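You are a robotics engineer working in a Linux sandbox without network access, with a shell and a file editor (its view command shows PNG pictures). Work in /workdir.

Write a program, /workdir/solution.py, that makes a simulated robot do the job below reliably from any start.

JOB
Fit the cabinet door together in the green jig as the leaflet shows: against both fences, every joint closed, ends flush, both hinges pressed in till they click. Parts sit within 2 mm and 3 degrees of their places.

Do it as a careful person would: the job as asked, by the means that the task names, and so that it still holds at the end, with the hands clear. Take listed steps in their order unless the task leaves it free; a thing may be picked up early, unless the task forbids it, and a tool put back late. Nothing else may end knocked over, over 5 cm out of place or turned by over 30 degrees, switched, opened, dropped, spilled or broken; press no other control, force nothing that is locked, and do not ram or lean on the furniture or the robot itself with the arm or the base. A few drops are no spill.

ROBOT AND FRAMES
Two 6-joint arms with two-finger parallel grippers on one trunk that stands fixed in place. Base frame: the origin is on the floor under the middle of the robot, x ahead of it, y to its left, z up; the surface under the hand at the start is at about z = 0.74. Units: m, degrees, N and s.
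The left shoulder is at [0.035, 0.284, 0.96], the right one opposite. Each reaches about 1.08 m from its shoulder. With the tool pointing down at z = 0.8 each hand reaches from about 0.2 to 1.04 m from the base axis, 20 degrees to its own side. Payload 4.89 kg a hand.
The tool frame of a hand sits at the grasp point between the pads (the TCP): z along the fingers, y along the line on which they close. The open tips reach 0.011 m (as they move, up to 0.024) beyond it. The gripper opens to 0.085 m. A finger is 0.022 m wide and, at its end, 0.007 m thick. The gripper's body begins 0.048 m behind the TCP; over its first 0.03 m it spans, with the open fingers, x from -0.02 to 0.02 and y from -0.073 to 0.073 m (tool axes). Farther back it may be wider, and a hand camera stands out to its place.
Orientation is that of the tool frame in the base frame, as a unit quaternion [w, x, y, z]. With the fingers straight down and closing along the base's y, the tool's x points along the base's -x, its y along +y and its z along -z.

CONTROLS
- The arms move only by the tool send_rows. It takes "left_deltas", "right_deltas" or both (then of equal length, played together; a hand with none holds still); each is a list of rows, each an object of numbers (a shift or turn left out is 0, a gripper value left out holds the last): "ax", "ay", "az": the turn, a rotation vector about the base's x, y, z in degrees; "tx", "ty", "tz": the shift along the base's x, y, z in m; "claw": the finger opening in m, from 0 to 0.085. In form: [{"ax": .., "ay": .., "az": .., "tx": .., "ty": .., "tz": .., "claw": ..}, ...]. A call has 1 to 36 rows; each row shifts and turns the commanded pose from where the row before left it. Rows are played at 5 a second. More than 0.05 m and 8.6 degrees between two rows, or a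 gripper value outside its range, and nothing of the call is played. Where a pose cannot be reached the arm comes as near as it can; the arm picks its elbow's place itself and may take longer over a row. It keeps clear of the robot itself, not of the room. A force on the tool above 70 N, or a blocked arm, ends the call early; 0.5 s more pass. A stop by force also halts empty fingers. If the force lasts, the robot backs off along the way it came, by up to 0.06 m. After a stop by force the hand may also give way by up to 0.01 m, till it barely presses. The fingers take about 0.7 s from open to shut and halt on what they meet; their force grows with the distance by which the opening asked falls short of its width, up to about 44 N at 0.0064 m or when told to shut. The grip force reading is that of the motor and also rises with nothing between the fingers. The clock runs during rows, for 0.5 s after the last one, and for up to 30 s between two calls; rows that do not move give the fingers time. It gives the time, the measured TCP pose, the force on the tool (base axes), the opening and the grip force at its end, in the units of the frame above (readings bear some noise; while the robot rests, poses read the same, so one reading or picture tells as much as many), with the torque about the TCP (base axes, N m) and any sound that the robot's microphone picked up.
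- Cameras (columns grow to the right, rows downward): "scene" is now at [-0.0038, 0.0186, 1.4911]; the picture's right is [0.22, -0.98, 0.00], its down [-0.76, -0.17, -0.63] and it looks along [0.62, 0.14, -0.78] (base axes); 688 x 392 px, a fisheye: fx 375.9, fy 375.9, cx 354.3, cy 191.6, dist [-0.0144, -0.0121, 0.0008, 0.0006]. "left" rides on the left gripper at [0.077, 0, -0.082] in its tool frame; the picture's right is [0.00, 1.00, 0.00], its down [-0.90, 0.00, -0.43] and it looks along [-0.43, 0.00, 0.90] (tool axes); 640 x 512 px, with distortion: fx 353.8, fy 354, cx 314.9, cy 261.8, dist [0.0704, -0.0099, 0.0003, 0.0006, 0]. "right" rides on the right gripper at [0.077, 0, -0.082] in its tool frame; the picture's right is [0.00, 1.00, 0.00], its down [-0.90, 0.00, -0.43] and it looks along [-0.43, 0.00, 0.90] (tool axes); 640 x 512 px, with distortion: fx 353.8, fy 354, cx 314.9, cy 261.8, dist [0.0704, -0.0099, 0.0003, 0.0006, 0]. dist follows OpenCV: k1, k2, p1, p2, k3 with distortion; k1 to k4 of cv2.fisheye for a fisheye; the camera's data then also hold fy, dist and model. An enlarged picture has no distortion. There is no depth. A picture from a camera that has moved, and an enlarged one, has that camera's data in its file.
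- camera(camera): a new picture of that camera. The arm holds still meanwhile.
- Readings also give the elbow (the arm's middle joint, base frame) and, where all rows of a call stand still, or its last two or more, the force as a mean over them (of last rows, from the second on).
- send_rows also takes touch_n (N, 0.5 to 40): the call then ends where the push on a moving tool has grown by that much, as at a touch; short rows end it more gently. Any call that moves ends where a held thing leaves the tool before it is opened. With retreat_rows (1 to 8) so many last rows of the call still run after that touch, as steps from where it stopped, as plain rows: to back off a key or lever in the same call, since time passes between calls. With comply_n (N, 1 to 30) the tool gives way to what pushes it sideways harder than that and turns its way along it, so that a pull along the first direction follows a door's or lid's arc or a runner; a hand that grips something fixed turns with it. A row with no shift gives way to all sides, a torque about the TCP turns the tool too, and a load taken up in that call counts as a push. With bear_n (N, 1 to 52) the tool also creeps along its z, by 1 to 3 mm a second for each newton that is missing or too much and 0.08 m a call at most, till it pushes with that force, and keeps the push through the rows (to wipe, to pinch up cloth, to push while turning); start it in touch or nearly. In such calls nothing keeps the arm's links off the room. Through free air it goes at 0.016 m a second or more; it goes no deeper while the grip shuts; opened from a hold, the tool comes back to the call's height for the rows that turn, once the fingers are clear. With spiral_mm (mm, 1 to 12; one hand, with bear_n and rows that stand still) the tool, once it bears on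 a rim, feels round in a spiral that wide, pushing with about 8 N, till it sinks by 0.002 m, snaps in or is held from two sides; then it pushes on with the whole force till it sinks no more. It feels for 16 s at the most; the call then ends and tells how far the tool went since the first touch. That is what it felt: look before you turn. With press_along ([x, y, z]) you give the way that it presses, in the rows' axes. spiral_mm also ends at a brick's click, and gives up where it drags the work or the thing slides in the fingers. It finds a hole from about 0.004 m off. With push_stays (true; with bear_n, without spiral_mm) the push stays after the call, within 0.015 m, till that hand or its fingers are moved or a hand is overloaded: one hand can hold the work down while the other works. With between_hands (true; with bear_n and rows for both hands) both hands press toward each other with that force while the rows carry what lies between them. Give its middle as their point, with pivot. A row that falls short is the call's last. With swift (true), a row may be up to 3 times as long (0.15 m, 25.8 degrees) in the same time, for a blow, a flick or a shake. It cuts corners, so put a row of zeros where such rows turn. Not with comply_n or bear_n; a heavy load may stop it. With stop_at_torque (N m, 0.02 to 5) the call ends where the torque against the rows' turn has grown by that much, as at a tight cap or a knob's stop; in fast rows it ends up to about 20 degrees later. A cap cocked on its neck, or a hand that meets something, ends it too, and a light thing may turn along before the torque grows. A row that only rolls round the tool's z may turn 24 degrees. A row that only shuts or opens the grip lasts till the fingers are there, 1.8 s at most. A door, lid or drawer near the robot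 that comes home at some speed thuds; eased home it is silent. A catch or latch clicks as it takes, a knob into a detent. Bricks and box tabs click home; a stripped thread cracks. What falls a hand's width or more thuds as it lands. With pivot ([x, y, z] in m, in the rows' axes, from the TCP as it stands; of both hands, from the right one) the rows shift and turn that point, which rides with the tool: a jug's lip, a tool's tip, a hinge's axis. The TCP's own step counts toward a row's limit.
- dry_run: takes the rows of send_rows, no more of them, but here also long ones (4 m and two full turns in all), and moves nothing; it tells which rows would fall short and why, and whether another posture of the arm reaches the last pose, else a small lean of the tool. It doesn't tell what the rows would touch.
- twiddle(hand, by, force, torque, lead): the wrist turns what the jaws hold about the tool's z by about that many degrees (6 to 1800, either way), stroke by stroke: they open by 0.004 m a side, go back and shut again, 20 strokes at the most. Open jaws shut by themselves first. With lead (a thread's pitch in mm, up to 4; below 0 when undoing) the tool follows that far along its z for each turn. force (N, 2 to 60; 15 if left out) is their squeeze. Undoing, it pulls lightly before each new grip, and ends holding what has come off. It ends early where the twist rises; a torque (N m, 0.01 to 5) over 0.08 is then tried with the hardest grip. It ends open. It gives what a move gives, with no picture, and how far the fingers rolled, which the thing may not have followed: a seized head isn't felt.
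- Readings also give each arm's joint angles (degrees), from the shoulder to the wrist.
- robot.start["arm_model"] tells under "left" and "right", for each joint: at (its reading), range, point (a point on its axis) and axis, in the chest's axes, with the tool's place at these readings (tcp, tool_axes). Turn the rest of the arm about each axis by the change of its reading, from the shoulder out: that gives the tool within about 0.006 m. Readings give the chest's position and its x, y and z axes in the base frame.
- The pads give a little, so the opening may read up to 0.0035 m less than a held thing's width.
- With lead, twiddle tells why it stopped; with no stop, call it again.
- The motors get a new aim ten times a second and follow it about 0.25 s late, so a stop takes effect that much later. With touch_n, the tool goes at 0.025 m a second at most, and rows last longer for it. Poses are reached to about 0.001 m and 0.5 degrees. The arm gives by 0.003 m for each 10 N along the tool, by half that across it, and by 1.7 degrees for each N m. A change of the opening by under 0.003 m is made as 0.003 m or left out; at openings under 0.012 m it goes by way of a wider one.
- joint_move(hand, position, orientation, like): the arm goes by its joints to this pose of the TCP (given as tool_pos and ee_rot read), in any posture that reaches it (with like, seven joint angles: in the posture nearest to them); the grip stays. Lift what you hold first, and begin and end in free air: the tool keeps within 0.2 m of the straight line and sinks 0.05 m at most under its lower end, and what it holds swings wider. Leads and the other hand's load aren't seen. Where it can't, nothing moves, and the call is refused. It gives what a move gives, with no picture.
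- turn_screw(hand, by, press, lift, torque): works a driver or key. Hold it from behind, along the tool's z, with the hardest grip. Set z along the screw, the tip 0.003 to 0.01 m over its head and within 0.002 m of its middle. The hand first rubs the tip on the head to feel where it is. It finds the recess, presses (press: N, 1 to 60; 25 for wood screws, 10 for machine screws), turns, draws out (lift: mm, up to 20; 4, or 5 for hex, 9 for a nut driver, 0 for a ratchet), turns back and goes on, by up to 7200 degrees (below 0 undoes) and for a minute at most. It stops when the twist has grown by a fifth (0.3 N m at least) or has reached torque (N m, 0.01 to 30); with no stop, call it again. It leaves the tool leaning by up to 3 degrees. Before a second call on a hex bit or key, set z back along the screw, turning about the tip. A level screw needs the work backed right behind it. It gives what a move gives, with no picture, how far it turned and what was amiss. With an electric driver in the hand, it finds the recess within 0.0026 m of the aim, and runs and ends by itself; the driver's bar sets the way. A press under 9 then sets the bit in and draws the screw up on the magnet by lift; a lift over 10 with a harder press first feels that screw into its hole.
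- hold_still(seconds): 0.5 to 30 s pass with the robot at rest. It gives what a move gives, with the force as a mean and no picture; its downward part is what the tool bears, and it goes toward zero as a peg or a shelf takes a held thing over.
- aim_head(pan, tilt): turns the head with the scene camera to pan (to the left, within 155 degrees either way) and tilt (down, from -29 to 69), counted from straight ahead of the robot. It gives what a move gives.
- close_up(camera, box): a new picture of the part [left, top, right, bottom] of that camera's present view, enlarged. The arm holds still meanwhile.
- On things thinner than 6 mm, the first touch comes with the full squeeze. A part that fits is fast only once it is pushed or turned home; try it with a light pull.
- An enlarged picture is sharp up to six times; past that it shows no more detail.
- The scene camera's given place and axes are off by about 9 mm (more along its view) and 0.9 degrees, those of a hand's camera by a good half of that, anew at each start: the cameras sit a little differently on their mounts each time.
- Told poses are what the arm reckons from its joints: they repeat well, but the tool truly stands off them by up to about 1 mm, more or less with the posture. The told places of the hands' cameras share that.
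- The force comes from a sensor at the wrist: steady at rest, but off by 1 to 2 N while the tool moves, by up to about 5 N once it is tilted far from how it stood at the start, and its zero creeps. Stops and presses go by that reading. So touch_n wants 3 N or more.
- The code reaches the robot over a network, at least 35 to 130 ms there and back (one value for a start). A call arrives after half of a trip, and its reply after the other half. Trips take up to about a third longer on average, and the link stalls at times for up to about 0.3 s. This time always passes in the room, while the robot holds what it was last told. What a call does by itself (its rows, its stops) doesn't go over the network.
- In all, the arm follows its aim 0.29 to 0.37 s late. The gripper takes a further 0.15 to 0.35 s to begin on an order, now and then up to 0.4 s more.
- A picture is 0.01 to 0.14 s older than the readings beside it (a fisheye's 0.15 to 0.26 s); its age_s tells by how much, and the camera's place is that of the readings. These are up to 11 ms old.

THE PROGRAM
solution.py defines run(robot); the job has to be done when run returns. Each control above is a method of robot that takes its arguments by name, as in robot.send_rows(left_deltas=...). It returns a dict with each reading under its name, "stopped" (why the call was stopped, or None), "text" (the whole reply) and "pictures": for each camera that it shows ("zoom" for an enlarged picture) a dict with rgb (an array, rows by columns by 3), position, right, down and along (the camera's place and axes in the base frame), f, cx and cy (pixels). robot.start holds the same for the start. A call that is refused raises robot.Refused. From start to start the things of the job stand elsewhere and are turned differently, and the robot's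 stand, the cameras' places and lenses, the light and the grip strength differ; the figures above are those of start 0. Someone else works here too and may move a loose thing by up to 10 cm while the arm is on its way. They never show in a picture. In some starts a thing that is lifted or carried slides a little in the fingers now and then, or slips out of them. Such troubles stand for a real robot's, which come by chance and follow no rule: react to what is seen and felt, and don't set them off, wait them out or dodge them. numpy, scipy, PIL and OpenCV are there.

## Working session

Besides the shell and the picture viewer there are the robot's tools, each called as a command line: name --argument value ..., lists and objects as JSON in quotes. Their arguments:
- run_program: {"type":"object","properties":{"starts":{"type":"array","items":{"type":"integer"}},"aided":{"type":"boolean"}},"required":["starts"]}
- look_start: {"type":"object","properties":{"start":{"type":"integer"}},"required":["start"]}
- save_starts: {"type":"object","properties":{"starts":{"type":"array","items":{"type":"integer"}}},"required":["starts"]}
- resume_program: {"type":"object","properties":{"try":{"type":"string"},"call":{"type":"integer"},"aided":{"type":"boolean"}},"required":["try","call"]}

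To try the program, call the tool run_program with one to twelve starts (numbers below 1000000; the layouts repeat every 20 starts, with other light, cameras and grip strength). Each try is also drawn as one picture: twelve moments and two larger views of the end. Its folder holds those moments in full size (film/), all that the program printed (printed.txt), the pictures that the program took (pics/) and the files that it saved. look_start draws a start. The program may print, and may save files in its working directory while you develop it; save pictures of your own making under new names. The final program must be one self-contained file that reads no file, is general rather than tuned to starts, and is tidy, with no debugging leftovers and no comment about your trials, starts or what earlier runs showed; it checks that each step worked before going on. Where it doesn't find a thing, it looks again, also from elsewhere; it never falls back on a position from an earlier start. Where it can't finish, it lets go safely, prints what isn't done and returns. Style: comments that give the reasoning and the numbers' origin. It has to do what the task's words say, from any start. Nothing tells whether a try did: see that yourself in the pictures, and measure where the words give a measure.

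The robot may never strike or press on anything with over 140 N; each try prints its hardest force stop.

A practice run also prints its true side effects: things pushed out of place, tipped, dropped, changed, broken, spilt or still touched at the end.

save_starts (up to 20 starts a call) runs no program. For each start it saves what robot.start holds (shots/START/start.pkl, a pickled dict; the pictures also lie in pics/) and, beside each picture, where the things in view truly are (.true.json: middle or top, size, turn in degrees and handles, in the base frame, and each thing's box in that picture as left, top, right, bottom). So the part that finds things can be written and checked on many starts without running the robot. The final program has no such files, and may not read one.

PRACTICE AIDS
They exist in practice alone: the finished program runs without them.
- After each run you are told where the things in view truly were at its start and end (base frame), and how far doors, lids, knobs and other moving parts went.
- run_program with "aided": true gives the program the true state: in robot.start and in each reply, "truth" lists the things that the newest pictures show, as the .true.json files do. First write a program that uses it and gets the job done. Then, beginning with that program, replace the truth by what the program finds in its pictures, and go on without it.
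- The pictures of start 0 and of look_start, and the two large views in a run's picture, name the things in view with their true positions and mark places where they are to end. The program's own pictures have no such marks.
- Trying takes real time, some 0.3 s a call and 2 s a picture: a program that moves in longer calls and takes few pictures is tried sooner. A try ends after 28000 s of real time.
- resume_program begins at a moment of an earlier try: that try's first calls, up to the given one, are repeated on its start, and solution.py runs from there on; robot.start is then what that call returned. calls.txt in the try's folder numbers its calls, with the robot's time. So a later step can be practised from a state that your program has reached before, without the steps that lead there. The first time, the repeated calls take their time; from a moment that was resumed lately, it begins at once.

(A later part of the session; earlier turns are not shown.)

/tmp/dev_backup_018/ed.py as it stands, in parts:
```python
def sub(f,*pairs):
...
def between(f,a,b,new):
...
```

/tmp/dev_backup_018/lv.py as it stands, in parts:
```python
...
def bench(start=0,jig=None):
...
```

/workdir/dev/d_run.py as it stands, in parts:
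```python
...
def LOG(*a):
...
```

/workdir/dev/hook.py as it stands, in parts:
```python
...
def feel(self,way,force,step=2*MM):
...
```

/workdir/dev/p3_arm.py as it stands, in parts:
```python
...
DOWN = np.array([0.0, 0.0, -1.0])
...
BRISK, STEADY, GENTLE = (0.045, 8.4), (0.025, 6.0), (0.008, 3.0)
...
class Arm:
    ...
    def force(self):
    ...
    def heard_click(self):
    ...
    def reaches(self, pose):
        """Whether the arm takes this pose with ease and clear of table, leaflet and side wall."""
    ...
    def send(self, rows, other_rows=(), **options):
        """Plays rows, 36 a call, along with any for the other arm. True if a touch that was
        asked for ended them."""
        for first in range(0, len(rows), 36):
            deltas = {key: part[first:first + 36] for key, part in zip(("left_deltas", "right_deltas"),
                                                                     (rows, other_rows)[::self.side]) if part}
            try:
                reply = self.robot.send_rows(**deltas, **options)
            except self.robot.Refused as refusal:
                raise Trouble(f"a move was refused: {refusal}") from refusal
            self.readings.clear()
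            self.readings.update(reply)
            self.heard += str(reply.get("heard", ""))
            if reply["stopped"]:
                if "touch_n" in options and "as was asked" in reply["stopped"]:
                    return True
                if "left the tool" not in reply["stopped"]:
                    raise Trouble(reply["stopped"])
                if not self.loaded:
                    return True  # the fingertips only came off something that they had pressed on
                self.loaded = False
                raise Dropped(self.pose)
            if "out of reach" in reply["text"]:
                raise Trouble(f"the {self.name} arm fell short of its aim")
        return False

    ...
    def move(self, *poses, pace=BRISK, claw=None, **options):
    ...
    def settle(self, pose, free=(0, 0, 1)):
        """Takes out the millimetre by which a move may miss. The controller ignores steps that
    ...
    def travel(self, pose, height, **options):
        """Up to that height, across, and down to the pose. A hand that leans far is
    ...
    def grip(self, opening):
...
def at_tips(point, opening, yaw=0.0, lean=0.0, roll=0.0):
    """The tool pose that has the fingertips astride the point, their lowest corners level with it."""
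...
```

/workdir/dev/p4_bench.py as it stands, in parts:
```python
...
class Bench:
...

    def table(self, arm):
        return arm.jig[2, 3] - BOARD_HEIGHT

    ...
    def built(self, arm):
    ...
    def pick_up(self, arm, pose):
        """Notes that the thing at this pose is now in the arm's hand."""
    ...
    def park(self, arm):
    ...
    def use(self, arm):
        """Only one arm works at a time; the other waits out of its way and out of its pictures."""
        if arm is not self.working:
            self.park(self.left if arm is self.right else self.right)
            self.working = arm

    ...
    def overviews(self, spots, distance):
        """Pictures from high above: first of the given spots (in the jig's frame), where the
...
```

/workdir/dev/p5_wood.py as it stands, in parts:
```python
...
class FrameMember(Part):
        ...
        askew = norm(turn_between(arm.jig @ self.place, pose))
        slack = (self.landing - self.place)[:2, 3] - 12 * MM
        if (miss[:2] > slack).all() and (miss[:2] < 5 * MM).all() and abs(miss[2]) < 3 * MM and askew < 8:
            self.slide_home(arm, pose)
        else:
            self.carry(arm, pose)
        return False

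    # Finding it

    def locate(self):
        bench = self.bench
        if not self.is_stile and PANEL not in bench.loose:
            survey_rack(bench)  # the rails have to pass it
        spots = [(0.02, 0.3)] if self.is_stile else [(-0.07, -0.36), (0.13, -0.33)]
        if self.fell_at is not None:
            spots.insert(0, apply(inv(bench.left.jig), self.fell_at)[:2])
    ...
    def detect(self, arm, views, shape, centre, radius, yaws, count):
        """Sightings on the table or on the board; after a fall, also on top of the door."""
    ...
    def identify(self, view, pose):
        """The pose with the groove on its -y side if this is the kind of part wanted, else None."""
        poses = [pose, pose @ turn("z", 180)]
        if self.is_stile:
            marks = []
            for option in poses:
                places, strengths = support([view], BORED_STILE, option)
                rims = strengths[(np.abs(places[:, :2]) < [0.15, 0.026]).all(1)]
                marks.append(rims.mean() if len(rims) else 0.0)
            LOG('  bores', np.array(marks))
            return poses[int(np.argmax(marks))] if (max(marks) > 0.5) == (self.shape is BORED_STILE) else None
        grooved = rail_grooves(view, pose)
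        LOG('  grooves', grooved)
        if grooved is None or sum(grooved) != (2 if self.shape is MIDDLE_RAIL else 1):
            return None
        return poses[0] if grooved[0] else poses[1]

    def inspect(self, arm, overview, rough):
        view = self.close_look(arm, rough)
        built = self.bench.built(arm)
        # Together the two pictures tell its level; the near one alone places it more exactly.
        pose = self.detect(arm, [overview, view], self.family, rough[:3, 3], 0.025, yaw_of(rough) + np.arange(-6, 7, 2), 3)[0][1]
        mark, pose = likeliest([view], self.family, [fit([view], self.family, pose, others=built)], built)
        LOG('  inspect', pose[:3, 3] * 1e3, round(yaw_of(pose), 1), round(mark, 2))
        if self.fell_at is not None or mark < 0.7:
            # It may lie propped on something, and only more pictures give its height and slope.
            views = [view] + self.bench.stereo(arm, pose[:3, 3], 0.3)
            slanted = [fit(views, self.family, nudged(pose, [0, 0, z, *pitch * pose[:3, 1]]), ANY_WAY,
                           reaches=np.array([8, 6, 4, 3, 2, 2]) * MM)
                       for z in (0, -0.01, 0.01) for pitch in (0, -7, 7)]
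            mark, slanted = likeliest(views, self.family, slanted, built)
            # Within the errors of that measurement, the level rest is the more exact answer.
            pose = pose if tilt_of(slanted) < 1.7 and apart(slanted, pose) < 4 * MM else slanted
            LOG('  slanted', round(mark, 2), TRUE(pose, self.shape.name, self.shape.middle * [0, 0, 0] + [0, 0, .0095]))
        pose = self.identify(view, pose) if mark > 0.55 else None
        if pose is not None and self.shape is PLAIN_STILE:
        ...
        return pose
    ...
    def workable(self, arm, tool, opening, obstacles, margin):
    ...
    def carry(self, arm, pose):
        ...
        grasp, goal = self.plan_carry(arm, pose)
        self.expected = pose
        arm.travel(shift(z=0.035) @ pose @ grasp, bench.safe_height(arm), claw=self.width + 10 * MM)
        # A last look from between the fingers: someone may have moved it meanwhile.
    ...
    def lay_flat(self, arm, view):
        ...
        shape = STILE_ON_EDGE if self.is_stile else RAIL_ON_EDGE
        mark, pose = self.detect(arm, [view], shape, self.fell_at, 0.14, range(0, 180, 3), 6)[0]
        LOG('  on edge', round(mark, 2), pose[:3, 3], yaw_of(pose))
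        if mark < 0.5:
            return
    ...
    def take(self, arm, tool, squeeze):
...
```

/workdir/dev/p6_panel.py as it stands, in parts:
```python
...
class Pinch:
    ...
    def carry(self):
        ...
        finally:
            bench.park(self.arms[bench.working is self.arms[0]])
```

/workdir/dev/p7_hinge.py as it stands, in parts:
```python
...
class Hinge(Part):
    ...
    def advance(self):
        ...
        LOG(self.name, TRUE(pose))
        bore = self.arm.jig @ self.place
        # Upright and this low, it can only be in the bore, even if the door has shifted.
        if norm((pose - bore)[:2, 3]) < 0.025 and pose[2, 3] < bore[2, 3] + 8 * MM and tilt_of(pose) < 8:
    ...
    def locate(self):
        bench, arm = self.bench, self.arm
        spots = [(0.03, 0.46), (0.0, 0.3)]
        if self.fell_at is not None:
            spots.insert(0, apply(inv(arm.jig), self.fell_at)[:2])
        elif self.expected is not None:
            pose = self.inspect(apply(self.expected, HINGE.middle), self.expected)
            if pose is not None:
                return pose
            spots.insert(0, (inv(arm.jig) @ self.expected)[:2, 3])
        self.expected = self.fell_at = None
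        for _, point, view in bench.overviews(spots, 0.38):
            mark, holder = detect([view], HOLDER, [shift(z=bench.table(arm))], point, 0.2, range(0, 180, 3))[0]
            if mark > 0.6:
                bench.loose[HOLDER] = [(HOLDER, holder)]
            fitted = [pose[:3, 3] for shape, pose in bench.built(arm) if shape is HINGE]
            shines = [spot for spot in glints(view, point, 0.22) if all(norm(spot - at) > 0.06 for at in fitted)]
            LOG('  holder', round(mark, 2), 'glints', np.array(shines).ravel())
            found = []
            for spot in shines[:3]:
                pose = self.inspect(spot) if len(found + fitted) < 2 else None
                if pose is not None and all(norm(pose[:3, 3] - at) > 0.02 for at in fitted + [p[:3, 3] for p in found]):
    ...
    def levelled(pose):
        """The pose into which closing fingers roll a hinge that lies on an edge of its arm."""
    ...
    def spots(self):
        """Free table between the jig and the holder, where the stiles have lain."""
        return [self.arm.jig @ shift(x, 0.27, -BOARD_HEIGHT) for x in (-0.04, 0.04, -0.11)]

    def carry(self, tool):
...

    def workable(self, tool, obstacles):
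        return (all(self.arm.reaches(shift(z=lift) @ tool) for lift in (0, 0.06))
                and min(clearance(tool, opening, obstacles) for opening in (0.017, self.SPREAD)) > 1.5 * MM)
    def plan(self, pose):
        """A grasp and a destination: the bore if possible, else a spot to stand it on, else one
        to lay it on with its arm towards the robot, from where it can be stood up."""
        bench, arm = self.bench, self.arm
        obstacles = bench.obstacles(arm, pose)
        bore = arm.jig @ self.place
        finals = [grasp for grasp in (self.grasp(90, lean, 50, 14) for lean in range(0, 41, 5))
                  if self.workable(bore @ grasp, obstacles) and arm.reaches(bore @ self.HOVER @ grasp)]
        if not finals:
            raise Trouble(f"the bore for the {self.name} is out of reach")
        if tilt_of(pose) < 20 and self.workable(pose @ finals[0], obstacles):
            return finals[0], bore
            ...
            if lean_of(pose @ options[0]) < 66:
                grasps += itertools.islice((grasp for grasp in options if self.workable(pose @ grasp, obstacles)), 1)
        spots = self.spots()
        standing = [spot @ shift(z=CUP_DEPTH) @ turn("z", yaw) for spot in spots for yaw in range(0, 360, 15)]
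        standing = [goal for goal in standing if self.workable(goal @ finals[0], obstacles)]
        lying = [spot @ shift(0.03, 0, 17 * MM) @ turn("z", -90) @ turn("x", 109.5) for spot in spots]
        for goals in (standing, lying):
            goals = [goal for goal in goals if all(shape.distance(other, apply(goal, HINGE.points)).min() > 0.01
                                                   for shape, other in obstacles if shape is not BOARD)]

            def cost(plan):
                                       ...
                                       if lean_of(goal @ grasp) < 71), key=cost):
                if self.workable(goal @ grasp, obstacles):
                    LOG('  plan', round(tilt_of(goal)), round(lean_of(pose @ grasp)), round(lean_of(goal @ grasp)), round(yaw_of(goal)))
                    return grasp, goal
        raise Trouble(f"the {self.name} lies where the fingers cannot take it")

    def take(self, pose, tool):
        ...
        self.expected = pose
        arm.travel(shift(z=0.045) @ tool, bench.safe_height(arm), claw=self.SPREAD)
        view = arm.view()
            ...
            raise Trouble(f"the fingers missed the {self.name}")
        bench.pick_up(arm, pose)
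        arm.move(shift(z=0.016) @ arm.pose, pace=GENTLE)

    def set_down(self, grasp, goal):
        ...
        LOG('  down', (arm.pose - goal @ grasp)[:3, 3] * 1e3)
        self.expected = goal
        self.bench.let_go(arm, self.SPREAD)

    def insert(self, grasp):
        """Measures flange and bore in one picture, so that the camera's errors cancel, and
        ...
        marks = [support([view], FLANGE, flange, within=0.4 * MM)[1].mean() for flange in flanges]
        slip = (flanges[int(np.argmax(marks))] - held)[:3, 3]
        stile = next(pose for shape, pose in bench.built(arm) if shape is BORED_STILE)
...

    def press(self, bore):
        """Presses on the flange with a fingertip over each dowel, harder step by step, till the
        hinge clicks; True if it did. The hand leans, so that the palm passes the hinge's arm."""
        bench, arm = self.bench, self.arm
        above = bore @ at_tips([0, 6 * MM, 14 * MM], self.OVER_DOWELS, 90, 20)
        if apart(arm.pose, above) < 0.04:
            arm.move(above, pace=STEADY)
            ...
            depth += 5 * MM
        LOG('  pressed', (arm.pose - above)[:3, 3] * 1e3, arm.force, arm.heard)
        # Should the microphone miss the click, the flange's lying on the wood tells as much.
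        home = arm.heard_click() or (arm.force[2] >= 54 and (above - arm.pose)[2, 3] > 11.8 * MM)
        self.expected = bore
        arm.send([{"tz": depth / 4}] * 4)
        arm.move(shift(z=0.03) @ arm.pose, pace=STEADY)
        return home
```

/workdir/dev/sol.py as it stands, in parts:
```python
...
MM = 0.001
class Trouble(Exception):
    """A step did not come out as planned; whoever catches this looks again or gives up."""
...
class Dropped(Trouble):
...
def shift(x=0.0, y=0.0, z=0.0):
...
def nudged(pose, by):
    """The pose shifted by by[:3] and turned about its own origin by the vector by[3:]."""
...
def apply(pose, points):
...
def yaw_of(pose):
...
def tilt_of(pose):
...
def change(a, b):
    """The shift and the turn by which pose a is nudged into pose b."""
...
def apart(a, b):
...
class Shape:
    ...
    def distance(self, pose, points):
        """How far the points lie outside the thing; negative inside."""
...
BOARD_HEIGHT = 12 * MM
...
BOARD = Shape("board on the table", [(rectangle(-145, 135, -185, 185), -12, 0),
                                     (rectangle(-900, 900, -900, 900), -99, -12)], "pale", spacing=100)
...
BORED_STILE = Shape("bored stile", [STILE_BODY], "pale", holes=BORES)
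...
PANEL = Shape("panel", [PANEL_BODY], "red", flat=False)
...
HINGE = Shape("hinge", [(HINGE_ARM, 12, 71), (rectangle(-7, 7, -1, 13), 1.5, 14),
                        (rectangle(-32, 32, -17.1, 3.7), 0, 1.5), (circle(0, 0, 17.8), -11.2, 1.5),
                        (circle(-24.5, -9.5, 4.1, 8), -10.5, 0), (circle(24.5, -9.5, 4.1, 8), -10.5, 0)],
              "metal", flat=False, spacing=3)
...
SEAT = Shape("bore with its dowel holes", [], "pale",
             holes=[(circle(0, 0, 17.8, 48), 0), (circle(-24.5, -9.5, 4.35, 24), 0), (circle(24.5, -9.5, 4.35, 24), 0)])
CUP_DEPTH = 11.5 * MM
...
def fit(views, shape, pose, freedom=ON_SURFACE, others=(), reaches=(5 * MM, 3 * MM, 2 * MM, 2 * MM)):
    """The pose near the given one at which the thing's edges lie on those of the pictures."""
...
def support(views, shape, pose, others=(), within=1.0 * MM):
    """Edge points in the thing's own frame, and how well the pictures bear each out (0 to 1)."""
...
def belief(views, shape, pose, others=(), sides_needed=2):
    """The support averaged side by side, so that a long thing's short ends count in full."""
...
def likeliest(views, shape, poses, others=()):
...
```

```bash
cd /workdir/dev; mv hook.py hook_probe.txt
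cat > q.py <<'E'
from ed import *
f='p7_hinge.py'
between(f,'        bore = self.arm.jig @ self.place\n','    # Finding it','''        bench, arm = self.bench, self.arm
        bore = arm.jig @ self.place
        # Upright and this low, it can only be in the bore, even if the door has shifted.
        if norm((pose - bore)[:2, 3]) < 0.025 and pose[2, 3] < bore[2, 3] + 8 * MM and tilt_of(pose) < 8:
            # Should the microphone miss the click, the flange's lying on the wood tells as much.
            return self.press(shift(*(pose - bore)[:2, 3]) @ bore) < 0.5 * MM or arm.heard_click()
        self.expected = pose
        plan = self.plan(self.levelled(pose))
        if plan is None:
            self.arm = bench.other(arm)
            raise Trouble(f"the {self.name} lies where the {arm.name} hand cannot take it")
        grasp, goal = plan
        self.take(pose, self.levelled(pose) @ grasp)
        if apart(goal, bore) < MM:
            self.press(self.insert(grasp))
            return arm.heard_click()
        self.set_down(grasp, goal)
        return False

''')
sub(f,'''        for _, point, view in bench.overviews(spots, 0.38):
''','''        for arm, point, view in bench.overviews(spots, 0.38):
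            self.arm = arm
''',
'''        """Free table between the jig and the holder, where the stiles have lain."""
        return [self.arm.jig @ shift(x, 0.27, -BOARD_HEIGHT) for x in (-0.04, 0.04, -0.11)]
''','''        """Level ground: the table where the stiles have lain, and, in both arms' reach, the panels."""
        return ([self.arm.jig @ shift(x, 0.27, -BOARD_HEIGHT) for x in (-0.04, 0.04, -0.11)]
                + [pose @ shift(z=6 * MM) for shape, pose in self.bench.built(self.arm) if shape is PANEL])
''',
'''    def workable(self, tool, obstacles):
        return (all(self.arm.reaches(''','''    def workable(self, arm, tool, obstacles):
        return (all(arm.reaches(''',
'''        to lay it on with its arm towards the robot, from where it can be stood up."""''',
'''        to lay it on with its arm towards the robot, from where it can be stood up; else None."""''',
'''        bore = arm.jig @ self.place
        finals =''','''        left, bore = bench.left, bench.left.jig @ self.place
        finals =''',
'''if self.workable(bore @ grasp, obstacles) and arm.reaches(''','''if self.workable(left, bore @ grasp, bench.built(left)) and left.reaches(''',
'''        if tilt_of(pose) < 20 and self.workable(pose @ finals[0], obstacles):''','''        if arm is left and tilt_of(pose) < 20 and self.workable(left, pose @ finals[0], obstacles):''',
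'''if self.workable(pose @ grasp, obstacles)), 1)''','''if self.workable(arm, pose @ grasp, obstacles)), 1)''',
'''if self.workable(goal @ finals[0], obstacles)]''','''if self.workable(left, goal @ finals[0], obstacles)]''',
'''            goals = [goal for goal in goals if all(shape.distance(other, apply(goal, HINGE.points)).min() > 0.01
                                                   for shape, other in obstacles if shape is not BOARD)]
''','''            goals = [goal for goal in goals if all(shape.distance(other, apply(goal, HINGE.points)).min() > 8 * MM
                                                   for shape, other in obstacles if shape not in (BOARD, PANEL))]
''',
'''                if self.workable(goal @ grasp, obstacles):''','''                if self.workable(arm, goal @ grasp, obstacles):''',
'''        raise Trouble(f"the {self.name} lies where the fingers cannot take it")
''','''        return None
''',
'''        self.expected = pose
        arm.travel(shift(z=0.045)''','''        arm.travel(shift(z=0.045)''',
'''        bench.pick_up(arm, pose)
''','''        bench.pick_up(arm, pose)
        arm.heard = ""
''',
'''        self.expected = goal
        self.bench.let_go''','''        self.expected, self.arm = goal, self.bench.left
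        self.bench.let_go''',
'''        hinge clicks; True if it did. The hand leans, so that the palm passes the hinge's arm."""''',
'''        hinge clicks, and tells how high the flange then is. The hand leans, so that the palm
        passes the hinge's arm."""''',
'''        # Should the microphone miss the click, the flange's lying on the wood tells as much.
        home = arm.heard_click() or (arm.force[2] >= 54 and (above - arm.pose)[2, 3] > 11.8 * MM)
''','''        gap = (arm.pose - seated)[2, 3]
''','''        return home
''','''        return gap
''',
'''        above = bore @ at_tips([0, 6 * MM, 14 * MM], self.OVER_DOWELS, 90, 20)
''','''        seated = bore @ at_tips([0, 6 * MM, 1.8 * MM], self.OVER_DOWELS, 90, 20)
        above = shift(z=0.014) @ seated
''',"LOG('  pressed', (arm.pose - above)","LOG('  pressed', (arm.pose - seated)")
between(f,'        slip = (flanges','    def press(','''        flange = flanges[int(np.argmax(marks))]
        # One picture does not tell its tilt, which the fingers keep anyway.
        held = nudged(held, change(held, flange) * [1, 1, 1, 0, 0, 1])
        stile = next(pose for shape, pose in bench.built(arm) if shape is BORED_STILE)
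        rough = fit([view], BORED_STILE, stile, others=[(HINGE, held)]) @ inv(stile) @ bore
        bore = fit([view], SEAT, rough, others=[(HINGE, held)], reaches=np.array([2, 2, 1, 0.5, 0.5]) * MM)
        LOG('  in hand', change(arm.pose @ inv(grasp), flange) * [1e3, 1e3, 1e3, 1, 1, 1], round(max(marks), 2), 'bore', (bore - arm.jig @ self.place)[:2, 3] * 1e3, support([view], SEAT, bore, [(HINGE, held)])[1].mean().round(2))
        above = shift(z=CUP_DEPTH + 4 * MM) @ bore @ inv(held) @ arm.pose
        # A touch 5 mm off the middle gives the hand's height with the cup on the rim.
        arm.move(shift(*-5 * MM * arm.jig[:3, 0]) @ above, pace=STEADY)
        arm.feel([0, 0, -0.01], 4)
        rim = arm.pose[2, 3]
        arm.move(shift(z=4 * MM) @ arm.pose, above, pace=GENTLE)
        arm.settle(above)
        arm.feel([0, 0, -0.02], 4)
        LOG('  sank', round((rim - arm.pose[2, 3]) * 1e3, 1), 'rim', round((above[2, 3] - rim) * 1e3, 1), change(above, arm.pose) * [1e3, 1e3, 1e3, 1, 1, 1])
        if rim - arm.pose[2, 3] < MM:
            arm.send([{}] * 3, bear_n=8, spiral_mm=2, press_along=DOWN.tolist())
            LOG('  spiral', (arm.pose - above)[:3, 3] * 1e3, arm.force)
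        if rim - arm.pose[2, 3] < MM:
            arm.move(shift(z=0.02) @ arm.pose, pace=GENTLE)
            raise Trouble(f"the {self.name} did not enter its bore")
        # Held fast, the cup may jam in its bevel; let go, it centres itself and drops in.
        arm.grip(self.OVER_DOWELS)
        arm.loaded, self.expected = False, bore
        return bore

''')
sub('p3_arm.py','''                if "touch_n" in options and "as was asked" in reply["stopped"]:
                    return True
                if "left the tool" not in reply["stopped"]:
                    raise Trouble(reply["stopped"])
                if not self.loaded:
                    return True  # the fingertips only came off something that they had pressed on
                self.loaded = False
                raise Dropped(self.pose)
''','''                if "left the tool" in reply["stopped"]:
                    if not self.loaded:
                        return True  # the fingertips only came off something that they had pressed on
                    self.loaded = False
                    raise Dropped(self.pose)
                if "spiral_mm" in options or "touch_n" in options and "as was asked" in reply["stopped"]:
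                    return True
                raise Trouble(reply["stopped"])
''')
sub('p4_bench.py','''            self.park(self.left if arm is self.right else self.right)
''','''            self.park(self.other(arm))
''','''    def table(self, arm):''','''    def other(self, arm):
        return self.left if arm is self.right else self.right

    def table(self, arm):''')
sub('p6_panel.py','bench.park(self.arms[bench.working is self.arms[0]])','bench.park(bench.other(bench.working))')
sub('p5_wood.py','''        pose = self.detect(arm, [overview, view], self.family, rough[:3, 3], 0.025, yaw_of(rough) + np.arange(-6, 7, 2), 3)[0][1]
        mark, pose = likeliest([view], self.family, [fit([view], self.family, pose, others=built)], built)
''','''        sightings = self.detect(arm, [overview, view], self.family, rough[:3, 3], 0.025, yaw_of(rough) + np.arange(-6, 7, 2), 3)
        pose = fit([view], self.family, sightings[0][1] if sightings else rough, others=built)
        mark = belief([view], self.family, pose, built)
''','''        mark, pose = self.detect(arm, [view], shape, self.fell_at, 0.14, range(0, 180, 3), 6)[0]
        LOG('  on edge', round(mark, 2), pose[:3, 3], yaw_of(pose))
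''','''        mark, pose = next(iter(self.detect(arm, [view], shape, self.fell_at, 0.14, range(0, 180, 3), 6)), (0, None))
        LOG('  on edge', round(mark, 2), pose is not None and (pose[:3, 3], yaw_of(pose)))
''')
E
python3 q.py && ./build.sh d_run.py; cat t9.py | head -60
```

```text
from lv import *
import json,glob,re,time,sys
import ds
sol.LOG=lambda *a: OUT.append(' '.join(map(str,a[1:])))
for s in map(int,sys.argv[1:]):
    f=Fake(s); g=find_green_board(f.start['pictures']['scene'])
    if g is None: print(s,'no board'); continue
    jig=shift(round((g[0,3]-.025)/.05)*.05+.025,round(g[1,3]/.05)*.05,.752)
    if s in(0,2,17): jig[1,3]-=.05
    b=bench(s,jig); b.working=b.left; P=leaflet(b); T=ds.truth(s); OUT=[]
    def poses(name,post): return [shift(*t['centre'])@turn('z',t['yaw'])@turn('x',t.get('tilt',0) if 'press' in name else 0)@post for t in T if t['name']==name]
    wood={n:poses(n,shift(z=-.0095)@turn('z',90 if 'rail' in n else 0)) for n in('bored stile','plain stile','end rail','middle rail')}
    pc=[np.array(t['centre']) for t in T if t['name']=='door panel']; pan=[]
    if len(pc)==2:
        d=pc[1]-pc[0]; yaw=np.degrees(np.arctan2(d[1],d[0]))+90; pan=[shift(*c)@turn('z',yaw)@turn('x',90)@shift(z=-.003) for c in sorted(pc,key=lambda c:norm(c-b.right.base))]
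        b.loose[RACK]=[(RACK,shift(*(pc[0]+pc[1])[:2]/2,.74)@turn('z',yaw))]
    H=poses('press-in hinge',shift(0,-.0015,-.03))
    b.loose.update({PLAIN_STILE:[(PLAIN_STILE,p) for p in wood['bored stile']+wood['plain stile']],MIDDLE_RAIL:[(MIDDLE_RAIL,p) for p in wood['end rail']+wood['middle rail']],PANEL:[(PANEL,p) for p in pan],HINGE:[(HINGE,p) for p in H],HOLDER:[(HOLDER,p) for p in poses('hinge holder',shift(z=-.011))]})
    for part in P:
        L=pan if part.shape is PANEL else H if part.shape is HINGE else wood[part.shape.name]
        if L:
            p=L.pop(0); arm=b.nearest_arm(p[:3,3]); t=time.time()
            try: part.plan(p) if part.shape is HINGE else part.plan_fetch(arm,p) if part.shape is PANEL else part.plan_carry(arm,p)
            except Trouble as e: OUT.append(f'FAIL {part.name} {p[:2,3]} {yaw_of(p):.0f}')
            if time.time()-t>3: OUT[-1]+=f' ({time.time()-t:.0f}s)'
            b.pick_up(arm,p)
        else: OUT.append('-')
        b.fitted.append(part)
    print(s,jig[:2,3],'|'.join(o.replace('0 0.002 False','.').replace('0 0.106 0 0 0','.') for o in OUT))
```

```bash
cd /workdir/dev; ls; wc -l p*.py
```

```text
build.sh
cal0.pkl
cal14.pkl
cam.py
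d_collect.py
d_fine.py
d_run.py
ds.py
e1.py
e2.py
e3.py
ed.py
hook_probe.txt
log.sh
logs.sh
ls.py
lv.py
mont.py
p1_geometry.py
p2_vision.py
p3_arm.py
p4_bench.py
p5_wood.py
p6_panel.py
p7_hinge.py
p8_job.py
q.py
res.sh
resume.txt
score.py
sol.py
t1.py
t2.py
t3.py
t4.py
t5.py
t6.py
t7.py
t8.py
t9.py
xlib.py
   253 p1_geometry.py
   365 p2_vision.py
   252 p3_arm.py
   235 p4_bench.py
   279 p5_wood.py
   308 p6_panel.py
   258 p7_hinge.py
    64 p8_job.py
  2014 total
```

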